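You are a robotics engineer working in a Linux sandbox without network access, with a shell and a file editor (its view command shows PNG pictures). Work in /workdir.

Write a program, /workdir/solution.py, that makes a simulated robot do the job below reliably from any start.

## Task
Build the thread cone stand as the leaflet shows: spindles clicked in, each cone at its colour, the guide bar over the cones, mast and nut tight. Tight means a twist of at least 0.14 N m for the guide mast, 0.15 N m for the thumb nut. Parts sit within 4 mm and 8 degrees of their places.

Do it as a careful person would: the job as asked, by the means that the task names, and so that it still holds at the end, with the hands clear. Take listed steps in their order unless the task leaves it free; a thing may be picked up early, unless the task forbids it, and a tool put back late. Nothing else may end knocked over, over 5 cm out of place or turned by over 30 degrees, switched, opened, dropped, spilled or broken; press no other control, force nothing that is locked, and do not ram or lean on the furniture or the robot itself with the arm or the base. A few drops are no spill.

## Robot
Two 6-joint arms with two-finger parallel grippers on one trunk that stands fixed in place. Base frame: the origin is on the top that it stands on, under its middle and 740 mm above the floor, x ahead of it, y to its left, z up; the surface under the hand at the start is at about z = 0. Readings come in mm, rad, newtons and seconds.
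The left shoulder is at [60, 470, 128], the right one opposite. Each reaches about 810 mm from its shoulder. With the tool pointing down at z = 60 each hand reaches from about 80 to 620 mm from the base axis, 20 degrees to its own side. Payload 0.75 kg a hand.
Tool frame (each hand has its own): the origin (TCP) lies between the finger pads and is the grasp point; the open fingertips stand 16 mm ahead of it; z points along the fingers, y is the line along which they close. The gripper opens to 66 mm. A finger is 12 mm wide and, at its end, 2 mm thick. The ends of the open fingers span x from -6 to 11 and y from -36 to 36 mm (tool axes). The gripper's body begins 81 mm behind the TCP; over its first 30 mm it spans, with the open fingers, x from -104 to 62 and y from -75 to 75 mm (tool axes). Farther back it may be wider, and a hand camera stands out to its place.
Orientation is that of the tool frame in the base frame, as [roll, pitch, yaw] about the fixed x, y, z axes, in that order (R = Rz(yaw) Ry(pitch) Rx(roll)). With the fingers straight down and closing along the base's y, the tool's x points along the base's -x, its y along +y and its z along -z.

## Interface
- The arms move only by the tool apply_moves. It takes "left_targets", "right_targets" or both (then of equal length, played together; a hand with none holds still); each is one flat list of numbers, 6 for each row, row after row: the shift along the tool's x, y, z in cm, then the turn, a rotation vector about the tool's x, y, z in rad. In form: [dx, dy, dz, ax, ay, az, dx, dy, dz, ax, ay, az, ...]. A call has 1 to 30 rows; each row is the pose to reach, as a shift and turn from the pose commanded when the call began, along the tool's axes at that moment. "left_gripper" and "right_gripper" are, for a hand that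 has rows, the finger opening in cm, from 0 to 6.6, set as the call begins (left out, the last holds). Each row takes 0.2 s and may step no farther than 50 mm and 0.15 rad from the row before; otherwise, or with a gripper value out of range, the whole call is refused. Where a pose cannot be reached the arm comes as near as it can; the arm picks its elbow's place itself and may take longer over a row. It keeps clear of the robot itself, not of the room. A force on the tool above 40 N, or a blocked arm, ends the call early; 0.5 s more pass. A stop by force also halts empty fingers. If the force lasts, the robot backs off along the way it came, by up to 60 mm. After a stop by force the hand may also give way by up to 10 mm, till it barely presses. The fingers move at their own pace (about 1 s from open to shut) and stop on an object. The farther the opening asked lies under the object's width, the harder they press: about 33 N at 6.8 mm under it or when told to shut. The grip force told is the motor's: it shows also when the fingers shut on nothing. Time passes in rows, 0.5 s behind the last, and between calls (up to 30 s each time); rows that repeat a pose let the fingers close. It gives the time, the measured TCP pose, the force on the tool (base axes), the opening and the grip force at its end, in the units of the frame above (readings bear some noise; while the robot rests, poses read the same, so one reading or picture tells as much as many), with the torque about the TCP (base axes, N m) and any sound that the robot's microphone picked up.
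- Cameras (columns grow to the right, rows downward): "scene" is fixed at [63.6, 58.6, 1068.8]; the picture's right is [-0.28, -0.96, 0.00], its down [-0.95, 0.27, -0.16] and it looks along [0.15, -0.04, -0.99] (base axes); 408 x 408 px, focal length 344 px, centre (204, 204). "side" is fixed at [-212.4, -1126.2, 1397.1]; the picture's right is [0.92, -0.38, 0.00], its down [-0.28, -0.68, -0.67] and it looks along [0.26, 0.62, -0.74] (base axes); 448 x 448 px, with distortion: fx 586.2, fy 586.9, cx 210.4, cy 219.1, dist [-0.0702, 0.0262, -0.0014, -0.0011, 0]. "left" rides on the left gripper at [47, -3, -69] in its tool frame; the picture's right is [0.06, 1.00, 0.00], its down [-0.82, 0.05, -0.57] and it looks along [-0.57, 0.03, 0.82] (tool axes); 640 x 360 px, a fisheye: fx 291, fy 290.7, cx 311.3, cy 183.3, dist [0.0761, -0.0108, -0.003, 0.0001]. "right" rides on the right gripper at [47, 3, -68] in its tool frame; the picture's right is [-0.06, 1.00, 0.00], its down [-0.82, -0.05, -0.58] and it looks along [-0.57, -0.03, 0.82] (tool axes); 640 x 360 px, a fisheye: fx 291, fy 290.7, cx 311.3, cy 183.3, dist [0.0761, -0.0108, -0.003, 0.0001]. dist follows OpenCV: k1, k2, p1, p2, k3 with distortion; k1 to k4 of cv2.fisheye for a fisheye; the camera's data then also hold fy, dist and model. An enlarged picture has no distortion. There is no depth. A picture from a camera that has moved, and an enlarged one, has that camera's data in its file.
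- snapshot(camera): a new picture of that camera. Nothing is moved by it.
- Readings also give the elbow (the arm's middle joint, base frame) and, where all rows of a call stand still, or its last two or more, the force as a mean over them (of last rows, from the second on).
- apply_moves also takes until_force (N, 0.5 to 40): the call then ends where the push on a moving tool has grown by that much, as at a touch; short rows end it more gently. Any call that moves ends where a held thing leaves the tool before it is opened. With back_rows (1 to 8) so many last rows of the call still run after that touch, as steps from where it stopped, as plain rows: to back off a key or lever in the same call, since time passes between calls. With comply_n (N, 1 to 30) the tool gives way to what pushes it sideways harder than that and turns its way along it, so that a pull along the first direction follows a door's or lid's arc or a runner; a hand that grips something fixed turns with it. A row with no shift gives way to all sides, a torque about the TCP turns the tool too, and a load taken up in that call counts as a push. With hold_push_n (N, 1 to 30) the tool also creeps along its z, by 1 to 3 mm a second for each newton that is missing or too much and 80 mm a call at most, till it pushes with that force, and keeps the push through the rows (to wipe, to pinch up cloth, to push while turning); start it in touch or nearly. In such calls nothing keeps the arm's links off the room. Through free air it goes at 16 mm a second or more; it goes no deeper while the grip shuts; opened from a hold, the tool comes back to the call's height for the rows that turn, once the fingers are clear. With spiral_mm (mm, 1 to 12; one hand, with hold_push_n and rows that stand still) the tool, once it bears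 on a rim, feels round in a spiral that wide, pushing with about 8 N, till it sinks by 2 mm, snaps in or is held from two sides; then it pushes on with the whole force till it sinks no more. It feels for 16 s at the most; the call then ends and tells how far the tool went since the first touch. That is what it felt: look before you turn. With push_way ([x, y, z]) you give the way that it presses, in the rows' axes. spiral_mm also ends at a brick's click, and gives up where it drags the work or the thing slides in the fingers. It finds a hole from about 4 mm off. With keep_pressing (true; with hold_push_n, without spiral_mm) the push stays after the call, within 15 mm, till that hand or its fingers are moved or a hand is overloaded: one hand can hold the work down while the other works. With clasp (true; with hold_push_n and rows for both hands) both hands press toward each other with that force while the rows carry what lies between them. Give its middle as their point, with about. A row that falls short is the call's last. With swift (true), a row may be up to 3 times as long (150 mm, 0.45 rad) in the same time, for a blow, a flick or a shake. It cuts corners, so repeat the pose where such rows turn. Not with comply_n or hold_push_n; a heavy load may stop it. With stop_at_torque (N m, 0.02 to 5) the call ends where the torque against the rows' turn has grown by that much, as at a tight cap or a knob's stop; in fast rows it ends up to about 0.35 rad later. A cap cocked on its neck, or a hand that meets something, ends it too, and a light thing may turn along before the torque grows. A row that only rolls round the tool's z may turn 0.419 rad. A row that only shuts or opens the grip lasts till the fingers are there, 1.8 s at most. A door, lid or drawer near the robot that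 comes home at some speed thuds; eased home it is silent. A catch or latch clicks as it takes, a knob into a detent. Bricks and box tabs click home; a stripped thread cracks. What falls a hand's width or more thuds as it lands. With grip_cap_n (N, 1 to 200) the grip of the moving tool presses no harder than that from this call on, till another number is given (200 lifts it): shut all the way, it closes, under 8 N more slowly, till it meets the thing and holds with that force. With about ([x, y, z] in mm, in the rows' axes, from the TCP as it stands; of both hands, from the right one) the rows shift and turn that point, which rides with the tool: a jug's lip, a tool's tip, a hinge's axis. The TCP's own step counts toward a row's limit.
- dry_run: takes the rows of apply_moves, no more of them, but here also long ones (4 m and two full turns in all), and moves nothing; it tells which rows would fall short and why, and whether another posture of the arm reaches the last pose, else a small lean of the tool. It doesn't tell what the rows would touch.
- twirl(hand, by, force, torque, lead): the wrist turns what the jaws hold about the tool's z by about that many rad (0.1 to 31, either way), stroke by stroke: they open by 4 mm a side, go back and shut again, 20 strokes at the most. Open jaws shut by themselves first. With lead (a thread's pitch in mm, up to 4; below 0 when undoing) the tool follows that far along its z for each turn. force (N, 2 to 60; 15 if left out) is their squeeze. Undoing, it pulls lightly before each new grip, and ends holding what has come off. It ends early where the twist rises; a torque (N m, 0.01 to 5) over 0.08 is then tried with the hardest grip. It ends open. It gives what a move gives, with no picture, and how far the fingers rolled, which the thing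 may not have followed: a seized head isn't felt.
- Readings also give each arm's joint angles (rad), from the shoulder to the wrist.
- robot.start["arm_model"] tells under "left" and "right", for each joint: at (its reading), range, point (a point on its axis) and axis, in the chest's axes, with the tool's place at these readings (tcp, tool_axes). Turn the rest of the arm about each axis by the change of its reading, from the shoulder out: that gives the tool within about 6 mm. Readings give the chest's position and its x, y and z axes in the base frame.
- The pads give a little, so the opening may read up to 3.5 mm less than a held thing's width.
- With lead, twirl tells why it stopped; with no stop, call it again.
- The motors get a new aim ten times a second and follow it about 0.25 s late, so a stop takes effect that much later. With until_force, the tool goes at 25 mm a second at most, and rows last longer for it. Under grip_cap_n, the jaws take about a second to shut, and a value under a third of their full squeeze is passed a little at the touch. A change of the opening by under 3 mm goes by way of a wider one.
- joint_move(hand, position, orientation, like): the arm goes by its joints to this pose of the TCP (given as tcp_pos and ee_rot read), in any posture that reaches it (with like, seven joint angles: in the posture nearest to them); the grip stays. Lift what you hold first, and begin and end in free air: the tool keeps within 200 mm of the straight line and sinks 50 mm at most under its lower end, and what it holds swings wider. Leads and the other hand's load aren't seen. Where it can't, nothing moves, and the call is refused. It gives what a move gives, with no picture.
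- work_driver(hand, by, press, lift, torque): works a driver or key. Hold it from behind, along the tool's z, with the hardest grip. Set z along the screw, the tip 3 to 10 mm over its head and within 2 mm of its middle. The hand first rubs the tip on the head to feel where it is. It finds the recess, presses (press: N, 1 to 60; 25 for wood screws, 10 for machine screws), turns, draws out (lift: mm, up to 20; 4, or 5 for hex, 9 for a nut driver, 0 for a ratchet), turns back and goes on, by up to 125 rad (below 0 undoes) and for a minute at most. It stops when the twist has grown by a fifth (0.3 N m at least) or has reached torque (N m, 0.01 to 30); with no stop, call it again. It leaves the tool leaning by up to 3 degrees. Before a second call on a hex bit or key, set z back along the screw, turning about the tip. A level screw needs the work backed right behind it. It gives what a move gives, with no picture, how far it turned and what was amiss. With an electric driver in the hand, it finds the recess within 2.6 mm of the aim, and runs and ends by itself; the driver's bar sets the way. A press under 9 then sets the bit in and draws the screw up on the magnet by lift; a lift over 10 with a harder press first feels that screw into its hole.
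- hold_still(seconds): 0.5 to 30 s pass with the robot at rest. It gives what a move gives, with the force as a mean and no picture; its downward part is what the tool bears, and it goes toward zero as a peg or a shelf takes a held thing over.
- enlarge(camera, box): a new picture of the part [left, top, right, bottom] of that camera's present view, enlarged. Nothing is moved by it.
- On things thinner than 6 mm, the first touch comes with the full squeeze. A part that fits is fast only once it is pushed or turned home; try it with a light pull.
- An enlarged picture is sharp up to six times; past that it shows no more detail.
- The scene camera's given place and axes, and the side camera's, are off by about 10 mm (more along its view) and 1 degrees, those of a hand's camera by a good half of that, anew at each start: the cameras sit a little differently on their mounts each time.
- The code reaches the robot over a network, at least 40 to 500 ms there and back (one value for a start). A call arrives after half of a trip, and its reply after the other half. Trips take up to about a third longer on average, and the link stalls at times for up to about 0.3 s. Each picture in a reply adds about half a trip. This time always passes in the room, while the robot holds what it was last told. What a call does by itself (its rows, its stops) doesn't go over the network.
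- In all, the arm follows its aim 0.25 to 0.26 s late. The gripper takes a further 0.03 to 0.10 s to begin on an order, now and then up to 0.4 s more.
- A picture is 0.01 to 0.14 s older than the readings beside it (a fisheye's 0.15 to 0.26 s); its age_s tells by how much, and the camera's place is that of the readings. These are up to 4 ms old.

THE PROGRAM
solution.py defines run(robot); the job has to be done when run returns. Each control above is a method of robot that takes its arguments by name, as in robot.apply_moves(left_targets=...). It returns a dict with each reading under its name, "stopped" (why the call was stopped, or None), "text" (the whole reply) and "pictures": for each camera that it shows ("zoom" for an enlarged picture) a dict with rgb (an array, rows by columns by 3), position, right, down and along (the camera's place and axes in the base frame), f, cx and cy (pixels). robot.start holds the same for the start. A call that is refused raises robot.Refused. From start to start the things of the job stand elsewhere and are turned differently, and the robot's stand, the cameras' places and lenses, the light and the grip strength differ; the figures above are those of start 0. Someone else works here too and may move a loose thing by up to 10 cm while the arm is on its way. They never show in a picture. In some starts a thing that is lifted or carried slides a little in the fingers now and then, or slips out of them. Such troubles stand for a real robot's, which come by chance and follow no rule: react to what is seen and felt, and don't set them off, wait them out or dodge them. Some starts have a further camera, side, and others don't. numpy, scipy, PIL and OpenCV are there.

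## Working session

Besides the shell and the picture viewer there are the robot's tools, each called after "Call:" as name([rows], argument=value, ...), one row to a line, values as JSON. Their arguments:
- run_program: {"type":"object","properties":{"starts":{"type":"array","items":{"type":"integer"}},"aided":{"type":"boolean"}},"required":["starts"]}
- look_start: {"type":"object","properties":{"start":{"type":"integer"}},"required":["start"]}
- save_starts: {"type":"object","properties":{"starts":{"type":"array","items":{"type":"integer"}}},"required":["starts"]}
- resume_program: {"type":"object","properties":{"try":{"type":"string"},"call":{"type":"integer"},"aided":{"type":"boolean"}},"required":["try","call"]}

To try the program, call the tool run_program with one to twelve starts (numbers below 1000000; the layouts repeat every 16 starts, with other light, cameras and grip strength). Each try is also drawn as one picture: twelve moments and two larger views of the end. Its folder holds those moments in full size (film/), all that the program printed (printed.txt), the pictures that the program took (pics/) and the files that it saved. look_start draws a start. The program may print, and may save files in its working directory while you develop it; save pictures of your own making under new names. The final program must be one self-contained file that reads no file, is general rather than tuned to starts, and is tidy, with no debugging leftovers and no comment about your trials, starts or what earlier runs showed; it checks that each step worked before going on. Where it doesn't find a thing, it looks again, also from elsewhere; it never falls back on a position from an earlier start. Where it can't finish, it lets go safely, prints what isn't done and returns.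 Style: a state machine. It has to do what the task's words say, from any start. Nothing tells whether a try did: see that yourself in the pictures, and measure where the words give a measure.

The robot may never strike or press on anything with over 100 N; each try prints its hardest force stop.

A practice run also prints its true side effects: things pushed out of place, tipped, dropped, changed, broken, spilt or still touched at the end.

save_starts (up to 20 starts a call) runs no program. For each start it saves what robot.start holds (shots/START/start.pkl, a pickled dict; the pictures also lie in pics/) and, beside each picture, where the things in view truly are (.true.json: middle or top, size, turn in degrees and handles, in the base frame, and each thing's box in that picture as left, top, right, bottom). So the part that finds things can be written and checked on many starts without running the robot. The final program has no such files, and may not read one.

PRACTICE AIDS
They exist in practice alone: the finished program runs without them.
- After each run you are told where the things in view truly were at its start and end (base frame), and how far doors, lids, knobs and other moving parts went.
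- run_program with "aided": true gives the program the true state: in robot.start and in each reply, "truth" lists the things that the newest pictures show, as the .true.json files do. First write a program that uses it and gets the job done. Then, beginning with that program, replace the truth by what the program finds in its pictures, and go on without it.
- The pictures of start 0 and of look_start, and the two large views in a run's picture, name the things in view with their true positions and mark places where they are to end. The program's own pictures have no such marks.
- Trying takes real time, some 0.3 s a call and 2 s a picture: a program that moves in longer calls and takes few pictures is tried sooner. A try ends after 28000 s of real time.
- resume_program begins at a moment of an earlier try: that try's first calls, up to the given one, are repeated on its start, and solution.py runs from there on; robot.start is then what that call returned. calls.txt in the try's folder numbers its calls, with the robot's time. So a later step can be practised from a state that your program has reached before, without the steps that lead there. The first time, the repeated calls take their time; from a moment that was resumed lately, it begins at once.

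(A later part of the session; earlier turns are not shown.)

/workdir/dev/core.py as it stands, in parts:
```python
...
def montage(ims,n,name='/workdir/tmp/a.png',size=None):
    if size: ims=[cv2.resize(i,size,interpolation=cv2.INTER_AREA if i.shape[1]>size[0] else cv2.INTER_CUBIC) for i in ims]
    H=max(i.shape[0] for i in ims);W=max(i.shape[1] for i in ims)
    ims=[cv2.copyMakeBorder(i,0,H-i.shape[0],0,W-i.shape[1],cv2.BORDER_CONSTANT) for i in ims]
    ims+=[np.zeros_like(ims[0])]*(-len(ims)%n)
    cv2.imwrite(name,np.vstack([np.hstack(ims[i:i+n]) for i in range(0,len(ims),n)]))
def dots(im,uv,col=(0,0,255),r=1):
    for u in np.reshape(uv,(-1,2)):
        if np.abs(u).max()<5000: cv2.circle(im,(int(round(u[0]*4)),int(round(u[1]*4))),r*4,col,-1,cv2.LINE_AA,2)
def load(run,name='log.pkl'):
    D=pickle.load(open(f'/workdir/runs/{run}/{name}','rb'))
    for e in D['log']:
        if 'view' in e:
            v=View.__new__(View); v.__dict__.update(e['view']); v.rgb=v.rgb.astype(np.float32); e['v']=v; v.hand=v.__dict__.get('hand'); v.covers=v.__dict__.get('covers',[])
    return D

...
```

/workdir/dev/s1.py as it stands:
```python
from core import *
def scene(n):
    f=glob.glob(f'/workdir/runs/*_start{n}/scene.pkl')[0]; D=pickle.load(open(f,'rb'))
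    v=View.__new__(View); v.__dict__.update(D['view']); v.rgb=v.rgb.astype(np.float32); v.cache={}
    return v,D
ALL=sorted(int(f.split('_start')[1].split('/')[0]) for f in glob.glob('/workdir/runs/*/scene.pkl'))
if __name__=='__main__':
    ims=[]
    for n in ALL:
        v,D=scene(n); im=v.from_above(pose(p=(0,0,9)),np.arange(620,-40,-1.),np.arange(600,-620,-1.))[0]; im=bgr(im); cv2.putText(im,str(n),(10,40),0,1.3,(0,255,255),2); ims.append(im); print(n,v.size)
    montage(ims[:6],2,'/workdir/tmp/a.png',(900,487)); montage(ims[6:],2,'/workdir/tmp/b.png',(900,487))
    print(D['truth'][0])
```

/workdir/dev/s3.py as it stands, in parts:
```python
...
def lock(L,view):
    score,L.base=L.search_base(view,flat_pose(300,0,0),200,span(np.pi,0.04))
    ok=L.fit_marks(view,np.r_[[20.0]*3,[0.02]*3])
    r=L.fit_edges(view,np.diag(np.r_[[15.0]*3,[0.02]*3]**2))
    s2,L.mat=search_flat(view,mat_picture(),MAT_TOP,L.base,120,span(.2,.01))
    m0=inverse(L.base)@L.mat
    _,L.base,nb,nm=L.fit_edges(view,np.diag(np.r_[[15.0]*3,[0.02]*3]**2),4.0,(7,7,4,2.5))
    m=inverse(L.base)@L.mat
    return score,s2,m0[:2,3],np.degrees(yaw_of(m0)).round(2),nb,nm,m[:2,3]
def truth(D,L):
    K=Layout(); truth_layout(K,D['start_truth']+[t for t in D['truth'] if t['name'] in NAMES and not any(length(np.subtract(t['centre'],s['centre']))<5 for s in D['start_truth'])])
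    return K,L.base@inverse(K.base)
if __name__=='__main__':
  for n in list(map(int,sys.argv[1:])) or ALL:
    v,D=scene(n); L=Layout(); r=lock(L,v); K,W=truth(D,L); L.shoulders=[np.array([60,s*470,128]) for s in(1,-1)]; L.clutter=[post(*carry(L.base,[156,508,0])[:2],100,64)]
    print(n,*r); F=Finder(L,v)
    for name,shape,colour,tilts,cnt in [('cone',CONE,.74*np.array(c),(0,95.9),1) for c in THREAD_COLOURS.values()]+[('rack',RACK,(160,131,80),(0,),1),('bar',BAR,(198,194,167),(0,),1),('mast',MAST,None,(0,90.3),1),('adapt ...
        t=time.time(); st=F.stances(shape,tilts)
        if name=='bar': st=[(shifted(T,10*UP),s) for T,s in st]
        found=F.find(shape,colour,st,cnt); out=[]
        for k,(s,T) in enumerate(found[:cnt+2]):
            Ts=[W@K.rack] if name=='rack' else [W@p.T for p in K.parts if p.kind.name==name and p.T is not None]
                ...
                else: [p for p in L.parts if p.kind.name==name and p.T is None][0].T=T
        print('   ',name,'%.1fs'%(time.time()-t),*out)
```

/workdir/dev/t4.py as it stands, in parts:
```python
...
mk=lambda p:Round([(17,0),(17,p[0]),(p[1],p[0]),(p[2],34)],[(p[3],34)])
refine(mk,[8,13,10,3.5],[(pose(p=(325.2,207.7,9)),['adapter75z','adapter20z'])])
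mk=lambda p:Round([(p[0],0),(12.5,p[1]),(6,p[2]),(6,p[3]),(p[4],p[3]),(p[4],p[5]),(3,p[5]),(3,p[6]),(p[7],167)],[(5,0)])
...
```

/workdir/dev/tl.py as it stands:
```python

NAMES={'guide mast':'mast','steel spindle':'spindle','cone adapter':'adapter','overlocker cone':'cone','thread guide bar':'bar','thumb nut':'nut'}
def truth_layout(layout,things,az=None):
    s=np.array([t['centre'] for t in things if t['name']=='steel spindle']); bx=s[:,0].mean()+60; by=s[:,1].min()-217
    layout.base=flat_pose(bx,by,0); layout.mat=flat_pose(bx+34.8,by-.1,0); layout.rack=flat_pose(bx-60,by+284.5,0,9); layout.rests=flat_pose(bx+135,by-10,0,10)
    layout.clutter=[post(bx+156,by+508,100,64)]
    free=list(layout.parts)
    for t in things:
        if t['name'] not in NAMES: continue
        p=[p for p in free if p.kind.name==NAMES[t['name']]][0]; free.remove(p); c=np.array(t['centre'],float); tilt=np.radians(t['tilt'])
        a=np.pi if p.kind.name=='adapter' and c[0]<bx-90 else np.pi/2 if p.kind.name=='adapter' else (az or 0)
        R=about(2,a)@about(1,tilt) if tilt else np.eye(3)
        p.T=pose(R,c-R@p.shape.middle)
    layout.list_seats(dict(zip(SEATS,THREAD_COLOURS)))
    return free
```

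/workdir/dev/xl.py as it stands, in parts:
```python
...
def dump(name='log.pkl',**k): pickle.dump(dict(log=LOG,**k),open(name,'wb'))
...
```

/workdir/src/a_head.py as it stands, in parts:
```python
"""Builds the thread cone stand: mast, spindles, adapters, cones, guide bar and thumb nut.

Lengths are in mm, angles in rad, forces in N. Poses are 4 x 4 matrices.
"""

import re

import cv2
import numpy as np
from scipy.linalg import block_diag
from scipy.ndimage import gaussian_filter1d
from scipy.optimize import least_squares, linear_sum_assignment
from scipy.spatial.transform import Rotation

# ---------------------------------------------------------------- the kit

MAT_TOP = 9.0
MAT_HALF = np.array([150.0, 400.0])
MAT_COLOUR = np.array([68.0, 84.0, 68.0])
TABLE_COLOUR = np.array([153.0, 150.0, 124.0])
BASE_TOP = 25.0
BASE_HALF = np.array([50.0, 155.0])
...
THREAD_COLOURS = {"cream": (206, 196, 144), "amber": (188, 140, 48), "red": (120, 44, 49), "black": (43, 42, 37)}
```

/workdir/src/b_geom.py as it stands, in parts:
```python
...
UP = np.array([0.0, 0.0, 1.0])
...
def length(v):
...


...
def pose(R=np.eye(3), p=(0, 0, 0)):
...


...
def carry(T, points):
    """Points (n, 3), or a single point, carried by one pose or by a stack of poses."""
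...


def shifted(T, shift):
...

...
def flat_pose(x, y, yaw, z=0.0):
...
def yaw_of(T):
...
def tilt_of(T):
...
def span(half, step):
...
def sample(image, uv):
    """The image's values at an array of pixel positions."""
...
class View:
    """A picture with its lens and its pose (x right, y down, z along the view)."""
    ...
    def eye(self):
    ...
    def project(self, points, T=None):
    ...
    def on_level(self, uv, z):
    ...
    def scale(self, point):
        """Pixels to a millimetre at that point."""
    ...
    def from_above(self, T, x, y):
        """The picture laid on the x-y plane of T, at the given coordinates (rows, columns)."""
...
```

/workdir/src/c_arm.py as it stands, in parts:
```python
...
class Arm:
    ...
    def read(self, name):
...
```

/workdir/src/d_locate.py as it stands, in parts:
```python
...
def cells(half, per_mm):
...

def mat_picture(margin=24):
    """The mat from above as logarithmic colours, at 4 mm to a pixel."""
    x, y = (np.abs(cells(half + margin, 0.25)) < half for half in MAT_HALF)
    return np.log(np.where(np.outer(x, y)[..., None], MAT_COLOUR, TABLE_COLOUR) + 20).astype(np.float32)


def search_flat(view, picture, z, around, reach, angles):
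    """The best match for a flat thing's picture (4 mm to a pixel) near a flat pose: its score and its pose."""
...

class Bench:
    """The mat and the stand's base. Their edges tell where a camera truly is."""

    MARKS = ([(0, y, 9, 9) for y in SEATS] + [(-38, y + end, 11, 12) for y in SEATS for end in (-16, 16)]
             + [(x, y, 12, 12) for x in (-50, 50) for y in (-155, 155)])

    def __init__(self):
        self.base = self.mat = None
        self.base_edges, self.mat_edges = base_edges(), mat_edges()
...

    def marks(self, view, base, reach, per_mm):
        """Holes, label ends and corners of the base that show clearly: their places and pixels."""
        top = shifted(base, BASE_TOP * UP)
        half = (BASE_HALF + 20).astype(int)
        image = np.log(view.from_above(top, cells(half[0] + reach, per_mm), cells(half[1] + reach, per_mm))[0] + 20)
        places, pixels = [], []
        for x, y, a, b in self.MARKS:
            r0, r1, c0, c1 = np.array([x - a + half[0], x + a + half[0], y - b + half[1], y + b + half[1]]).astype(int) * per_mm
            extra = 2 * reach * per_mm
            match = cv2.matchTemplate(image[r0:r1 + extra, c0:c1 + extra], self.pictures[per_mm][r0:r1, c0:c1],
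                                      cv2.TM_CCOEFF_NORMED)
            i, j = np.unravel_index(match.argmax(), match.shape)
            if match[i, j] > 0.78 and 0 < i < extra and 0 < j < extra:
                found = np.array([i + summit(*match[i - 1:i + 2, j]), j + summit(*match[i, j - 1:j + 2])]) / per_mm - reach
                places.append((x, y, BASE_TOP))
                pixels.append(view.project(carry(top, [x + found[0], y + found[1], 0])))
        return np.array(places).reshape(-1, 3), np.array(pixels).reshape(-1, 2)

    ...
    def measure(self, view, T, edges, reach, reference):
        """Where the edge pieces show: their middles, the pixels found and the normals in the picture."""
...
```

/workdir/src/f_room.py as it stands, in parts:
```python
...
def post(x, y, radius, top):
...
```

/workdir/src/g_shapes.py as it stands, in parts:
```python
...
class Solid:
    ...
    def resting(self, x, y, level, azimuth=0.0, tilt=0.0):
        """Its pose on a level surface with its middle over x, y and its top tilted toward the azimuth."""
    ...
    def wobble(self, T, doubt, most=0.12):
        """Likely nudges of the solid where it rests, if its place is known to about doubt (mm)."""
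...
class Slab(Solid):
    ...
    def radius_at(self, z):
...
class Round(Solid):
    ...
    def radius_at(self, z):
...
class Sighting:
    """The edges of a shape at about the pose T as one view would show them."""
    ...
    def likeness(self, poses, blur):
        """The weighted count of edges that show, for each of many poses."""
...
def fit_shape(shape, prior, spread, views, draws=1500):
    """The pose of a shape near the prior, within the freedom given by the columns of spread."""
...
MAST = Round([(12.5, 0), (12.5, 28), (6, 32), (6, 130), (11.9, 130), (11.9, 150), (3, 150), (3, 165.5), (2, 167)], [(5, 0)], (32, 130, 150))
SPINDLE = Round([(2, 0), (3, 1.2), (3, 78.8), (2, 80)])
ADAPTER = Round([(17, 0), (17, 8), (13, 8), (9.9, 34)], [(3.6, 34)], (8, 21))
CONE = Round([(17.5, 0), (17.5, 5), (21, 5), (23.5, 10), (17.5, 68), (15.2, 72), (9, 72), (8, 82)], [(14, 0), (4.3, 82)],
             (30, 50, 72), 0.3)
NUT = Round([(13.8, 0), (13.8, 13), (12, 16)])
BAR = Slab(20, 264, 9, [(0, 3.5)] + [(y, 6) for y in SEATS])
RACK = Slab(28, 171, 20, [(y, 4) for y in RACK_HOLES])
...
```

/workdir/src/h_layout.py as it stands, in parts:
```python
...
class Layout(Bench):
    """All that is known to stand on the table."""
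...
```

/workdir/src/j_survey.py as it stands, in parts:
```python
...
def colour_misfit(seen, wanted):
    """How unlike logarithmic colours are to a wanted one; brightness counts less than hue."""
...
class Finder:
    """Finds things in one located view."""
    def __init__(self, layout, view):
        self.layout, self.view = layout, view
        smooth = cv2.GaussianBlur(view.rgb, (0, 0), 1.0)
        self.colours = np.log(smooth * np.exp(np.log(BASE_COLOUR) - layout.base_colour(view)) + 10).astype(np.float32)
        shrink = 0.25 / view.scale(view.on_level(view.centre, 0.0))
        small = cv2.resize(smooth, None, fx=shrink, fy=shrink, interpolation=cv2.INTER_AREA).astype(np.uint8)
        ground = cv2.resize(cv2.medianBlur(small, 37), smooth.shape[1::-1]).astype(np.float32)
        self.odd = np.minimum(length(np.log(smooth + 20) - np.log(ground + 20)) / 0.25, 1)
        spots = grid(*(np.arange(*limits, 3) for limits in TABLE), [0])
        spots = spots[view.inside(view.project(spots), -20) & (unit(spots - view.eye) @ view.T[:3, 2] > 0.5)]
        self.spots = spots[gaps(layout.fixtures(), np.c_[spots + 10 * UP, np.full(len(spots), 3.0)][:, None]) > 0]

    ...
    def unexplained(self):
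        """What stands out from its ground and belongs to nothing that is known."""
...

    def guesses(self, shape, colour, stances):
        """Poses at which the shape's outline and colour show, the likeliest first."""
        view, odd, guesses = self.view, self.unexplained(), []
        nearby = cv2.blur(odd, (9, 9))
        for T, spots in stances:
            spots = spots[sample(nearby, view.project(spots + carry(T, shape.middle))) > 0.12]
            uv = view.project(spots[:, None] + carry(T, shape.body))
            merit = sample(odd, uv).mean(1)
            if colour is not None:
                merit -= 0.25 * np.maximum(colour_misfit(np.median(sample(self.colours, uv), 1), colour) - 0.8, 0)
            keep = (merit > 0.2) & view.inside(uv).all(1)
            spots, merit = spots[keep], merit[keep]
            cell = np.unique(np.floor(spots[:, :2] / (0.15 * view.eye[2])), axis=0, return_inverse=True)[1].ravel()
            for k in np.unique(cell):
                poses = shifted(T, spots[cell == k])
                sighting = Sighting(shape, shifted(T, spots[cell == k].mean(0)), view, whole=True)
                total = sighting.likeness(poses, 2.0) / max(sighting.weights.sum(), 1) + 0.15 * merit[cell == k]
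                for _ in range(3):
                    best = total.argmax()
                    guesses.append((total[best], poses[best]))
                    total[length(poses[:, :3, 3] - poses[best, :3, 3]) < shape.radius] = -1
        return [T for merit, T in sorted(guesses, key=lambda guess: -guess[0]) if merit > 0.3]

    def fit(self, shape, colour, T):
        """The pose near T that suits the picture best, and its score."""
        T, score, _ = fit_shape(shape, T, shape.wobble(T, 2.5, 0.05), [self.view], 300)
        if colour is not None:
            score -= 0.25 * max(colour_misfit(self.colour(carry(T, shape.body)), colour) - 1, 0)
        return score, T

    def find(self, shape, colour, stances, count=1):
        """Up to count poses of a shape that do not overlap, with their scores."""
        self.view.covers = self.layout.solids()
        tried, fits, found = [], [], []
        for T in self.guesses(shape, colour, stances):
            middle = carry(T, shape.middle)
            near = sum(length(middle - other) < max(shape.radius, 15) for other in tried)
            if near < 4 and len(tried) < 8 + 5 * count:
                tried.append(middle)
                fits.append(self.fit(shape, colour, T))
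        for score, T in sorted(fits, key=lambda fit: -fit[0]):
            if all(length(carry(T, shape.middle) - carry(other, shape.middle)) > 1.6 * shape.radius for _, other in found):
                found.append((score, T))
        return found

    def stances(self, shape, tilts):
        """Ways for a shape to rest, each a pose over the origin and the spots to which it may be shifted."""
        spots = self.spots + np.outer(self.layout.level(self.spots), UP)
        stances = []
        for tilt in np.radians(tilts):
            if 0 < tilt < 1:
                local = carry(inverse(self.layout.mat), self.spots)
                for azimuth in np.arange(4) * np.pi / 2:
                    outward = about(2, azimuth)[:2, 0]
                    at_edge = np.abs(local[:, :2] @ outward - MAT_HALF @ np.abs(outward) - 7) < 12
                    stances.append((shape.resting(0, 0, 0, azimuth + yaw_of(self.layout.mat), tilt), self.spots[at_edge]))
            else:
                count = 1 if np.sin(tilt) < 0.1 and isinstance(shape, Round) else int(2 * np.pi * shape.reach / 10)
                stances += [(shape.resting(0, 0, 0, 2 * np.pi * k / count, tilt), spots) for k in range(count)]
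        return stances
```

```bash
J=/tmp/bash_jobs.1000/f00ccfcad5b4; cat $J/rc; cat $J/stdout $J/stderr | tail -50; ps aux --sort=-%cpu | head -5 | cut -c1-150
```

```text
0
16 0.91020954 0.4216532 [32. -8.] 0.0 66 596 [34.64 -0.06]
    cone 24.5s 0.83(1,0) | 0.36(416,5) 0.19(524,98)
    cone 7.4s 0.76(1,0) | -0.27(454,96)
    cone 8.4s 0.76(1,0) | 0.19(682,93)
    cone 19.2s 0.51(1,1) | 0.31(203,1) 0.28(80,93)
    rack 27.2s 0.71(1,0) | -0.11(315,0) -0.30(370,0)
    bar 86.9s 0.53(1,0) | 0.19(361,0) 0.07(251,0)
    mast 58.9s 0.62(1,0) | 0.45(680,1) 0.41(259,90)
    adapter 14.0s 0.68(16,176) 0.67(0,-0) 0.61(1,0) 0.36(312,80) | 0.33(617,80) 0.32(92,108)
    nut 5.0s 0.77(0,2) | 0.42(102,91) 0.41(137,90)
28 0.8972061 0.37630048 [36.  0.] 0.0 75 627 [34.66 -0.09]
    cone 29.2s 0.73(1,-1) | 0.46(271,4) 0.43(653,2)
    cone 7.6s 0.82(1,0) | 0.35(38,97) -0.20(483,94)
    cone 7.0s 0.76(1,0)
    cone 15.1s 0.60(1,1) | 0.05(630,3) -0.00(271,4)
    rack 24.5s 0.67(0,1) | -0.04(180,0) -0.12(309,0)
    bar 85.5s 0.57(2,0) | 0.18(337,0) 0.09(261,0)
    mast 55.9s 0.67(1,0) | 0.35(245,92) 0.35(252,1)
    adapter 11.2s 0.90(3,176) 0.75(9,177) 0.75(7,179) 0.62(1,0) | 0.44(297,99) 0.38(468,107)
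    nut 4.9s 0.79(0,2) | 0.60(524,82) 0.52(210,92)
31 0.91810244 0.4230003 [32.  0.] 0.0 66 597 [34.65 -0.08]
    cone 26.9s 0.61(2,1) | 0.38(322,-96) 0.36(430,0)
    cone 5.7s 0.79(1,0) | -0.15(460,96)
    cone 6.7s 0.54(2,2) | 0.14(667,98)
    cone 19.5s 0.55(3,4) | 0.34(83,-1) 0.19(98,95)
    rack 26.4s 0.73(0,0) | -0.18(351,1) -0.26(871,0)
    bar 90.8s 0.46(3,0) | 0.12(311,0)
    mast 48.4s 0.66(1,0) | 0.37(111,92) 0.36(818,92)
    adapter 11.3s 0.70(15,178) 0.70(1,0) 0.63(1,-0) 0.58(12,178) | 0.47(348,103) 0.36(272,107)
    nut 4.7s 0.58(1,1) | 0.54(628,86) 0.54(652,86)
USER       PID %CPU %MEM    VSZ   RSS TTY      STAT START   TIME COMMAND
root         1  0.3  0.3  65692 13400 ?        S<Ll 06:00   1:09 /process_api --firecracker-init --addr 0.0.0.0:2024 --max-ws-buffer-size 32768 --bloc
root       445  0.0  0.0   5556  1108 ?        Sl   06:00   0:01 line_io_tools/binary_backend --uid 1000 --gid 1000 --startup-timeout 60 --env {"AWS_C
root        15  0.0  0.0      0     0 ?        I    06:00   0:01 [rcu_preempt]
```

```bash
cd /workdir; python - <<'EOF'
p='src/d_locate.py'; s=open(p).read()
a=s.index('def mat_picture'); b=s.index('class Bench:')
s=s[:a]+'''def search_flat(view, picture, z, around, reach, angles, mix=np.eye(3)):
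    """The best match for a flat thing's picture (4 mm to a pixel) near a flat pose: its score and its pose."""
    best = (-1.0, around)
    x, y = (cells(2 * size + reach, 0.25) for size in picture.shape[:2])
    for angle in angles:
        T = around @ flat_pose(0, 0, angle)
        image = np.log(view.from_above(shifted(T, z * UP), x, y)[0] + 20) @ mix
        match = cv2.matchTemplate(image.astype(np.float32), picture, cv2.TM_CCOEFF_NORMED)
        i, j = np.unravel_index(match.argmax(), match.shape)
        if match[i, j] > best[0]:
            best = (match[i, j], T @ flat_pose(4 * i - reach, 4 * j - reach, 0))
    return best


'''+s[b:]
s=s.replace('''    def marks(self, view''','''    def search_mat(self, view):
        """The mat is the green rectangle round the base."""
        picture = np.outer(*(np.abs(cells(half + 16, 0.25)) < half for half in MAT_HALF)).astype(np.float32)
        return search_flat(view, picture, MAT_TOP, self.base, 160, span(0.3, 0.01), np.array([-0.8, 1.0, -0.4]))

    def marks(self, view''')
open(p,'w').write(s)
p='src/a_head.py'; s=open(p).read()
s=s.replace('TABLE_COLOUR = np.array([153.0, 150.0, 124.0])\n','')
open(p,'w').write(s)
p='src/g_shapes.py'; s=open(p).read()
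s=s.replace("[(3.6, 34)], (8, 21))","[(3.6, 0), (3.6, 34)], (8, 21))")
open(p,'w').write(s)
p='src/j_survey.py'; s=open(p).read()
a=s.index('    def guesses('); b=s.index('    def fit(self')
s=s[:a]+'''    def guesses(self, shape, colour, stances):
        """Poses at which the shape's outline and colour show, the likeliest first."""
        view, evidence = self.view, self.unexplained()
        if colour is not None:
            evidence *= np.clip(2 - colour_misfit(self.colours, colour), 0, 1).astype(np.float32)
        size = int(np.clip(1.5 * shape.radius_at(0.0) * self.scale, 5, 40))
        nearby, filled, guesses = cv2.blur(evidence, (size, size)), [], []
        for poses, spots in stances:
            spots = spots[sample(nearby, view.project(spots + carry(poses[0], shape.middle))) > 0.12]
            filled += [(T, spots, sample(evidence, view.project(spots[:, None] + carry(T, shape.body))).mean(1)) for T in poses]
        least = max(0.2, 0.35 * max(share.max(initial=0) for _, _, share in filled))
        for T, spots, share in filled:
            kept = np.argsort(-share)[:min((share > least).sum(), 30000 // len(filled))]
            spots, share = spots[kept], share[kept]
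            cell = np.unique(np.floor(spots[:, :2] / (0.2 * view.eye[2])), axis=0, return_inverse=True)[1].ravel()
            for k in np.unique(cell):
                poses = shifted(T, spots[cell == k])
                sighting = Sighting(shape, shifted(T, spots[cell == k].mean(0)), view, whole=True)
                merit = sighting.likeness(poses, 2.0) / max(sighting.weights.sum(), 1) + 0.15 * share[cell == k]
                for _ in range(4):
                    best = merit.argmax()
                    guesses.append((merit[best], poses[best]))
                    merit[length(poses[:, :3, 3] - poses[best, :3, 3]) < shape.radius] = -1
        return [T for merit, T in sorted(guesses, key=lambda guess: -guess[0]) if merit > 0.3]

'''+s[b:]
s=s.replace('''        shrink = 0.25 / view.scale(view.on_level(view.centre, 0.0))
        small = cv2.resize(smooth, None, fx=shrink, fy=shrink, interpolation=cv2.INTER_AREA).astype(np.uint8)''','''        self.scale = view.scale(view.on_level(view.centre, 0.0))
        small = cv2.resize(smooth, None, fx=0.25 / self.scale, fy=0.25 / self.scale, interpolation=cv2.INTER_AREA).astype(np.uint8)''')
s=s.replace("stances.append((shape.resting(0, 0, 0, azimuth + yaw_of(self.layout.mat), tilt), self.spots[at_edge]))","stances.append(([shape.resting(0, 0, 0, azimuth + yaw_of(self.layout.mat), tilt)], self.spots[at_edge]))")
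s=s.replace("stances += [(shape.resting(0, 0, 0, 2 * np.pi * k / count, tilt), spots) for k in range(count)]","stances.append(([shape.resting(0, 0, 0, 2 * np.pi * k / count, tilt) for k in range(count)], spots))")
s=s.replace("if near < 4 and len(tried) < 8 + 5 * count:","if near < 3 and len(tried) < 4 + 4 * count:")
open(p,'w').write(s)
p='dev/s3.py'; s=open(p).read()
s=s.replace("search_flat(view,mat_picture(),MAT_TOP,L.base,120,span(.2,.01))","L.search_mat(view)")
s=s.replace("(shifted(T,10*UP),s)","(shifted(np.array(T),10*UP),s)").replace("(0,90.3),1","(0,),1").replace("(0,23,105.3,180)","(0,23)").replace("(44,44,38),(0,90)","(44,44,38),(0,)")
s=s.replace("print('   ',name,'%.1fs'%(time.time()-t),*out)","print(' ',name[:3],'%.0fs'%(time.time()-t),*out,end='')").replace("print(n,*r);","print('\\n',n,*np.round(r[:2],2),*r[2:]);").replace("found[:cnt+2]","found[:cnt+1]")
open(p,'w').write(s)
EOF
cd dev; export OMP_NUM_THREADS=1 OPENBLAS_NUM_THREADS=1; (timeout 500 python s3.py 16 17 18 19 21 22 > ../tmp/o1.txt 2>&1 &  timeout 500 python s3.py 23 25 28 29 30 31 > ../tmp/o2.txt 2>&1; wait); cat ../tmp/o1.txt ../tmp/o2.txt
```

```text
 16 0.91 0.47 [36.  0.] 0.0 66 600 [34.64 -0.05]
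  con 5s 0.83(1,0) | 0.30(96,97)  con 1s 0.77(2,0) | -0.02(37,95)  con 1s 0.76(1,0)  con 3s 0.51(1,1) | 0.42(864,94)  rac 1s 0.71(1,0)  bar 8s 0.53(1,0) | 0.28(216,0)  mas 2s 0.63(1,0) | 0.44(672,1)  ada 2s 0.67(0,-0) 0.66(2,0) 0.61(1,0) 0.59(739,-22) | 0.47(713,-23)  nut 1s 0.77(1,2) | 0.43(882,1)
 17 0.93 0.53 [36.  0.] 0.0 58 623 [34.63 -0.03]
  con 4s 0.67(2,1) | 0.40(81,0)  con 1s 0.73(2,0) | -0.05(37,95)  con 1s 0.57(2,-0) | 0.22(668,99)  con 3s 0.54(2,3) | 0.40(91,1)  rac 1s 0.67(1,1)  bar 6s 0.47(3,0) | 0.21(335,0)  mas 1s 0.67(1,0) | 0.35(229,2)  ada 2s 0.67(0,1) 0.63(1,-0) 0.60(1,-0) 0.55(1,2) | 0.34(69,2)  nut 1s 0.79(0,2) | 0.42(547,1)
 18 0.91 0.49 [36.  0.] 0.0 77 615 [34.64 -0.07]
  con 4s 0.68(2,0) | 0.43(67,2)  con 1s 0.71(1,0)  con 2s 0.78(1,0)  con 3s 0.63(1,1) | 0.30(34,96)  rac 1s 0.72(0,1)  bar 7s 0.58(2,0)  mas 2s 0.71(1,0) | 0.42(366,2)  ada 2s 0.80(1,0) 0.72(2,1) 0.69(1,0) 0.61(1,1) | 0.37(109,1)  nut 1s 0.77(1,2) | 0.46(226,1)
 19 0.92 0.49 [32.  0.] 0.0 59 595 [34.62 -0.09]
  con 3s 0.85(1,0) | 0.36(247,1)  con 1s 0.72(2,1)  con 1s 0.76(0,1)  con 3s 0.54(2,1) | 0.43(145,4)  rac 1s 0.62(1,1)  bar 5s 0.48(2,0) | 0.26(456,0)  mas 1s 0.63(1,0) | 0.43(338,5)  ada 2s 0.78(0,0) 0.70(1,0) 0.58(1,1) 0.57(1,2) | 0.32(59,-19)  nut 1s 0.79(0,1) | 0.42(107,1)
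 21 0.93 0.55 [36.  0.] 0.0 56 641 [34.63  0.01]
  con 4s 0.68(2,0) | 0.40(138,1)  con 1s 0.73(2,-0)  con 2s 0.62(1,0)  con 2s 0.50(1,1) | 0.26(30,3)  rac 1s 0.69(1,0)  bar 7s 0.51(3,0)  mas 2s 0.66(1,0) | 0.29(622,1)  ada 2s 0.75(1,-0) 0.65(0,1) 0.59(1,1) 0.58(1,1) | 0.35(286,6)  nut 1s 0.79(1,2) | 0.48(487,1)
 22 0.91 0.47 [36.  0.] 0.0 77 612 [34.69 -0.2 ]
  con 4s 0.85(1,0) | 0.43(408,6)  con 1s 0.83(1,0) | 0.22(48,95)  con 1s 0.79(0,0)  con 2s 0.60(1,1) | 0.40(731,95)  rac 1s 0.76(0,0)  bar 5s 0.54(2,0) | 0.37(299,0)  mas 1s 0.72(1,0) | 0.41(266,1)  ada 1s 0.73(1,-0) 0.67(1,0) 0.66(1,0) 0.65(1,1) | 0.36(29,-24)  nut 1s 0.81(0,2) | 0.47(540,1)
 23 0.9 0.49 [36.  0.] 0.0 62 592 [34.66  0.04]
  con 5s 0.75(3,0) | 0.26(657,96)  con 1s 0.77(2,0) | -0.07(37,97)  con 1s 0.72(1,1)  con 3s 0.54(2,2) | 0.40(719,95)  rac 1s 0.72(0,0)  bar 7s 0.59(2,0) | 0.35(709,0)  mas 2s 0.65(1,0) | 0.39(253,1)  ada 2s 0.82(1,-1) 0.68(2,0) 0.65(1,0) 0.63(1,0) | 0.42(83,-18)  nut 1s 0.74(0,1) | 0.43(582,1)
 25 0.89 0.54 [36.  0.] 0.0 68 606 [34.66  0.01]
  con 4s 0.70(3,0) | 0.40(231,4)  con 1s 0.79(2,0) | 0.05(38,95)  con 2s 0.68(1,0)  con 3s 0.55(1,1) | 0.44(120,3)  rac 1s 0.70(1,1)  bar 7s 0.49(2,0)  mas 2s 0.69(0,0) | 0.32(210,4)  ada 2s 0.72(1,0) 0.69(1,1) 0.69(1,0) 0.58(1,0) | 0.43(200,2)  nut 0s 0.83(1,1) | 0.43(725,2)
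 28 0.9 0.48 [36.  0.] 0.0 75 627 [34.66 -0.09]
  con 4s 0.73(1,-1) | 0.34(55,2)  con 2s 0.82(1,0) | -0.06(46,96)  con 2s 0.76(0,0)  con 3s 0.60(1,1) | 0.33(111,3)  rac 1s 0.67(0,1)  bar 7s 0.57(2,0) | 0.32(256,0)  mas 2s 0.67(1,0) | 0.37(275,3)  ada 2s 0.67(1,0) 0.67(1,0) 0.62(1,0) 0.62(1,1) | 0.38(305,3)  nut 1s 0.79(0,2) | 0.43(248,0)
 29 0.87 0.49 [36.  0.] 0.0 54 565 [34.8  -0.09]
  con 4s 0.75(2,0) | 0.38(616,95)  con 1s 0.78(2,0)  con 2s 0.77(2,0) | 0.38(643,4)  con 3s 0.62(1,0) | 0.38(136,1)  rac 2s 0.73(1,0) | 0.27(401,1)  bar 7s 0.44(1,0)  mas 1s 0.69(0,0) | 0.38(349,1)  ada 2s 0.70(1,0) 0.67(1,0) 0.64(1,1) 0.58(1,0) | 0.37(177,2)  nut 1s 0.82(1,5) | 0.46(243,1)
 30 0.94 0.46 [36.  0.] 0.0 59 577 [34.65 -0.05]
  con 4s 0.78(1,0) | 0.35(598,96)  con 1s 0.73(2,0)  con 2s 0.73(1,1)  con 3s 0.52(1,2) | 0.31(561,1)  rac 1s 0.69(1,0)  bar 6s 0.51(3,0) | 0.31(288,0)  mas 2s 0.59(1,0) | 0.39(219,1)  ada 2s 0.72(2,0) 0.63(1,1) 0.61(1,1) 0.50(1,1) | 0.49(120,23)  nut 1s 0.60(12,1) | 0.41(581,1)
 31 0.92 0.53 [36.  0.] 0.0 67 597 [34.65 -0.08]
  con 4s 0.61(2,1) | 0.32(61,-4)  con 1s 0.80(2,0)  con 2s 0.54(2,2) | 0.12(668,97)  con 2s 0.55(3,4) | 0.35(86,-0)  rac 1s 0.73(0,0)  bar 5s 0.45(3,0)  mas 1s 0.66(1,0) | 0.34(285,0)  ada 2s 0.70(1,0) 0.64(1,-0) 0.62(1,0) 0.54(1,1) | 0.46(37,-0)  nut 1s 0.59(1,1) | 0.40(179,1)
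```

```bash
cd /workdir/dev; cat > s4.py <<'EOF'
from s3 import *
def crop(v,shape,T,txt):
    c=v.project(carry(T,shape.middle)); h=int(max(45,shape.reach*1.1*v.scale(T[:3,3])))
    w=View.__new__(View); w.__dict__.update(v.__dict__); k=300/(2*h); w.cache={}
    M=np.array([[k,0,150-k*c[0]],[0,k,150-k*c[1]]]); im=cv2.warpAffine(bgr(v),M,(300,300),flags=cv2.INTER_CUBIC); im=cv2.convertScaleAbs(im,alpha=1.2)
    s=Sighting(shape,T,v)
    if len(s.points):
        uv=v.project(carry(T,s.points)); px,cl=s.measure(T,.3)
        for u,c_,p in zip(uv,cl,px): dots(im,M@np.r_[u,1],(0,255,0) if c_>.3 and length(u-p)<1 else (0,0,255))
    cv2.putText(im,txt,(3,14),0,.5,(0,255,255),1); return im
if __name__=='__main__':
  ims=[]
  for n,name in [(16,'adapter'),(30,'nut'),(30,'adapter'),(29,'bar'),(16,'cone'),(21,'nut')]:
    v,D=scene(n); L=Layout(); r=lock(L,v); K,W=truth(D,L); L.shoulders=[np.array([60,s*470,128]) for s in(1,-1)]; L.clutter=[post(*carry(L.base,[156,508,0])[:2],100,64)]
    for p,k in zip(L.parts,K.parts):
        if k.kind.name!=name and k.T is not None: p.T=W@k.T
    L.rack=W@K.rack; F=Finder(L,v)
    shape,colour,tilts,cnt={'cone':(CONE,(31,31,27),(0,95.9),1),'bar':(BAR,(198,194,167),(0,),1),'adapter':(ADAPTER,(150,147,124),(0,23),4),'nut':(NUT,(44,44,38),(0,),1)}[name]
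    st=F.stances(shape,tilts)
    if name=='bar': st=[(shifted(np.array(T),10*UP),s) for T,s in st]
    found=F.find(shape,colour,st,cnt)
    for s,T in found[max(cnt-2,0):cnt+2]: ims.append(crop(v,shape,T,f'{n} {name} {s:.2f}'))
  montage(ims,6)
EOF
python s4.py
```

```text
(no output)
```

View /workdir/tmp/a.png

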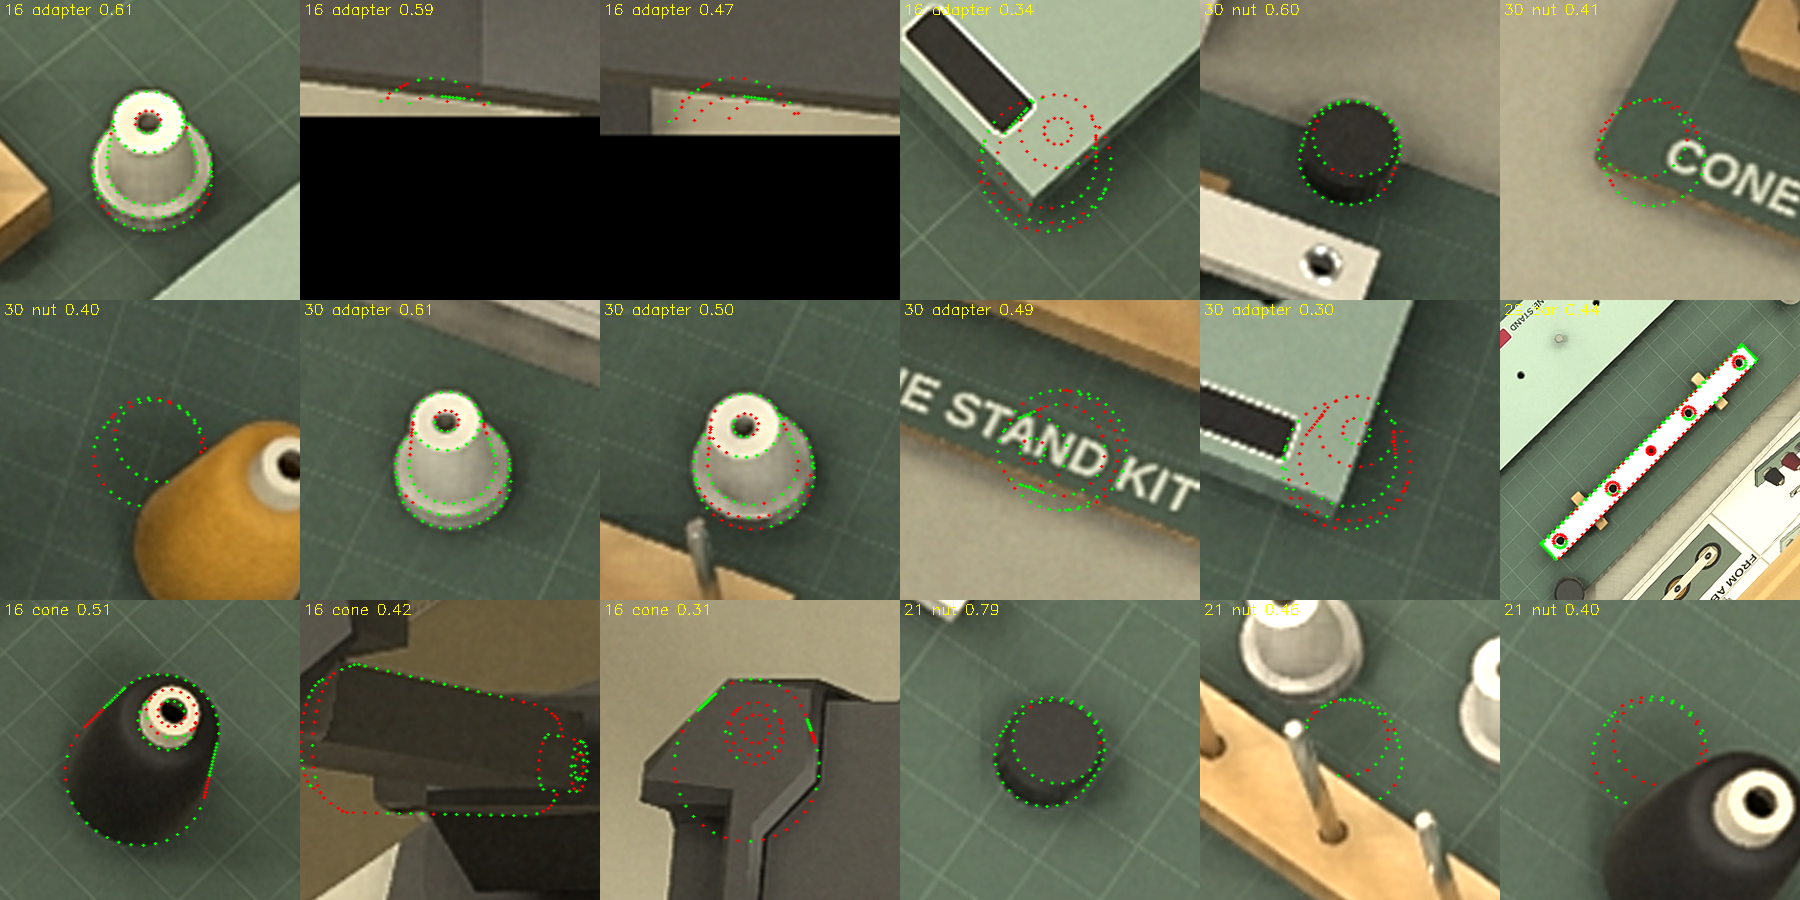

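```bash
cd /workdir/dev; cat > s5.py <<'EOF'
from s3 import *
rows=[]
def fit(self,shape,colour,T):
    T,score,_=fit_shape(shape,T,shape.wobble(T,2.5,.05),[self.view],300); v=self.view
    s=Sighting(shape,T,v); w=Sighting(shape,T,v,whole=True)
    like=s.likeness(T[None],.8)[0]/w.weights.sum() if len(s.points) else 0
    uv=v.project(carry(T,shape.body)); odd=sample(self.odd,uv).mean(); cm=colour_misfit(self.colour(carry(T,shape.body)),colour) if colour is not None else 0
    pc=np.clip(2-colour_misfit(sample(self.colours,uv),colour),0,1).mean() if colour is not None else 1
    Ts=CUR['Ts']; d=min(length(carry(U,shape.middle)-carry(T,shape.middle))+30*abs(tilt_of(U)-tilt_of(T)) for U in Ts)
    rows.append((CUR['n'],CUR['name'],d,np.degrees(tilt_of(T)),score,like,s.weights.sum()/w.weights.sum(),odd,cm,pc,w.weights.sum()))
    return score+like-.25*max(cm-1,0),T
Finder.fit=fit; CUR={}
for n in map(int,sys.argv[2:]):
    v,D=scene(n); L=Layout(); r=lock(L,v); K,W=truth(D,L); L.shoulders=[np.array([60,s*470,128]) for s in(1,-1)]; L.clutter=[post(*carry(L.base,[156,508,0])[:2],100,64)]
    F=Finder(L,v)
    for name,shape,colour,tilts,cnt in [('cone',CONE,.74*np.array(c),(0,95.9),1) for c in THREAD_COLOURS.values()]+[('rack',RACK,(160,131,80),(0,),1),('bar',BAR,(198,194,167),(0,),1),('mast',MAST,None,(0,),1),('adapter',ADAPTER,(150,147,124),(0,23),4),('nut',NUT,(44,44,38),(0,),1),('adapter2',ADAPTER,(150,147,124),(105.3,180),0),('nut2',NUT,(44,44,38),(90,180),0),('spindle2',SPINDLE,None,(90,),0)]:
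        st=F.stances(shape,tilts)
        if name=='bar': st=[(shifted(np.array(T),10*UP),s) for T,s in st]
        if name=='spindle2':
            for p,k in zip(L.parts,K.parts):
                if k.kind.name=='spindle': p.T=W@k.T
        CUR.update(n=n,name=name,Ts=[W@K.rack] if name=='rack' else [W@p.T for p in K.parts if p.kind.name==name.rstrip('2') and p.T is not None])
        found=F.find(shape,colour,st,max(cnt,1))
        for s,T in found[:cnt]:
            if name=='rack': L.rack=T
            else: [p for p in L.parts if p.kind.name==name and p.T is None][0].T=T
pickle.dump(rows,open(f'/workdir/tmp/rows{sys.argv[1]}.pkl','wb'))
EOF
export OMP_NUM_THREADS=1 OPENBLAS_NUM_THREADS=1; (timeout 550 python s5.py 0 16 17 18 19 21 22 &  timeout 550 python s5.py 1 23 25 28 29 30 31; wait)
cat > s6.py <<'EOF'
import pickle,numpy as np
np.set_printoptions(precision=2,suppress=True,linewidth=200)
R=sum((pickle.load(open(f'/workdir/tmp/rows{k}.pkl','rb')) for k in(0,1)),[])
for name in dict.fromkeys(r[1] for r in R):
    A=np.array([[r[0],*r[2:]] for r in R if r[1]==name]); t=A[A[:,1]<5]; f=A[A[:,1]>30]
    print(name,len(t),len(f),' [n d tilt score like shown odd cm pc w]')
    if len(t):
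        best={}
        for r in t: k=(r[0],round(r[1]),round(r[-1]/8)); best[k]=max(best.get(k,r),r,key=lambda r:r[4])
        t=np.array(list(best.values())); print('  true min',t.min(0)[3:],'med',np.median(t,0)[3:],'max cm',t[:,7].max())
    for r in f[np.argsort(-(f[:,4]-.25*np.maximum(f[:,7]-1,0)))[:3]]: print('  false',r)
EOF
python s6.py
```

```text
cone 55 310  [n d tilt score like shown odd cm pc w]
  true min [ 0.29  0.32  1.    0.97  0.05  0.7  98.2 ] med [ 0.73  0.8   1.    1.    0.37  0.85 99.  ] max cm 0.7204660066666044
  false [ 19.   247.64   1.08   0.4    0.61   1.     0.64   1.14   0.91  96.  ]
  false [17.   81.2   0.48  0.4   0.41  1.    1.    0.77  1.   98.8 ]
  false [18.   67.74  1.71  0.43  0.39  1.    1.    0.77  0.99 99.  ]
rack 32 9  [n d tilt score like shown odd cm pc w]
  true min [  0.38   0.3    1.     0.97   0.07   0.8  216.4 ] med [  0.69   0.63   1.     0.99   0.15   0.95 227.8 ] max cm 0.27513579109643765
  false [ 19.    45.09   0.51   0.52   0.45   0.96   0.85   0.25   0.65 227.8 ]
  false [ 18.    45.19   0.5    0.58   0.39   0.96   0.89   0.19   0.63 227.8 ]
  false [ 29.   401.77   0.76   0.27   0.27   0.87   0.62   0.57   1.   227.8 ]
bar 36 60  [n d tilt score like shown odd cm pc w]
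  true min [  0.44   0.52   1.     1.     0.03   1.   216.4 ] med [  0.5    0.56   1.     1.     0.06   1.   216.4 ] max cm 0.19860467598268353
  false [ 19.   183.15   0.11   0.35   0.29   1.     0.85   0.99   0.78 216.4 ]
  false [ 28.   138.25   0.04   0.3    0.29   1.     0.71   1.11   0.84 223.  ]
  false [ 31.   187.6    0.03   0.39   0.27   1.     0.96   1.04   0.69 216.4 ]
mast 13 83  [n d tilt score like shown odd cm pc w]
  true min [  0.59   0.38   1.     0.75   0.     1.   143.2 ] med [  0.66   0.46   1.     0.9    0.     1.   148.6 ] max cm 0.0
  false [ 19.   340.22   4.52   0.43   0.45   1.     0.89   0.     1.   104.8 ]
  false [ 18.   366.87   2.11   0.42   0.34   1.     0.86   0.     1.   109.8 ]
  false [ 16.   582.55   1.02   0.33   0.31   1.     0.98   0.     1.   148.2 ]
adapter 51 154  [n d tilt score like shown odd cm pc w]
  true min [ 0.55  0.5   1.    0.78  0.06  0.89 86.2 ] med [ 0.66  0.64  1.    0.99  0.35  1.   90.8 ] max cm 0.7107068895408137
  false [ 21.   402.72   2.03   0.3    0.31   1.     0.61   0.8    1.    97.8 ]
  false [ 30.   142.02  20.04   0.47   0.28   1.     0.98   0.97   0.76  92.4 ]
  false [ 29.   231.96   3.76   0.3    0.27   0.93   1.     0.44   1.    90.8 ]
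nut 17 78  [n d tilt score like shown odd cm pc w]
  true min [ 0.57  0.55  1.    1.    0.06  1.   51.6 ] med [ 0.79  0.6   1.    1.    0.14  1.   51.6 ] max cm 0.39231716600142347
  false [ 18.   231.13   0.65   0.35   0.35   0.69   0.98   0.78   0.72  51.6 ]
  false [ 18.   226.1    0.87   0.46   0.35   0.75   1.     0.75   1.    51.6 ]
  false [ 31.   325.66   1.41   0.24   0.33   1.     1.     1.02   0.82  51.6 ]
adapter2 0 96  [n d tilt score like shown odd cm pc w]
  false [ 30.   207.69 100.74   0.68   0.53   1.     1.     0.5    1.    74.8 ]
  false [ 31.   403.12 103.55   0.45   0.51   1.     0.91   0.51   1.    75.2 ]
  false [ 31.   298.88 106.57   0.46   0.48   1.     0.93   0.12   1.    73.2 ]
nut2 0 96  [n d tilt score like shown odd cm pc w]
  false [ 19.   177.85  96.19   0.64   0.63   1.     0.99   0.2    0.75  45.8 ]
  false [ 25.   723.44  90.48   0.66   0.55   1.     1.     0.78   1.    45.8 ]
  false [ 22.   518.8   86.42   0.71   0.53   1.     0.87   0.06   0.96  47.  ]
spindle2 0 96  [n d tilt score like shown odd cm pc w]
  false [ 17.   519.17  89.15   0.35   0.5    1.     0.98   0.     1.    54.8 ]
  false [ 18.   670.25  89.69   0.53   0.49   1.     0.96   0.     1.    54.8 ]
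  false [ 16.   668.05  88.3    0.53   0.49   1.     1.     0.     1.    54.8 ]
```

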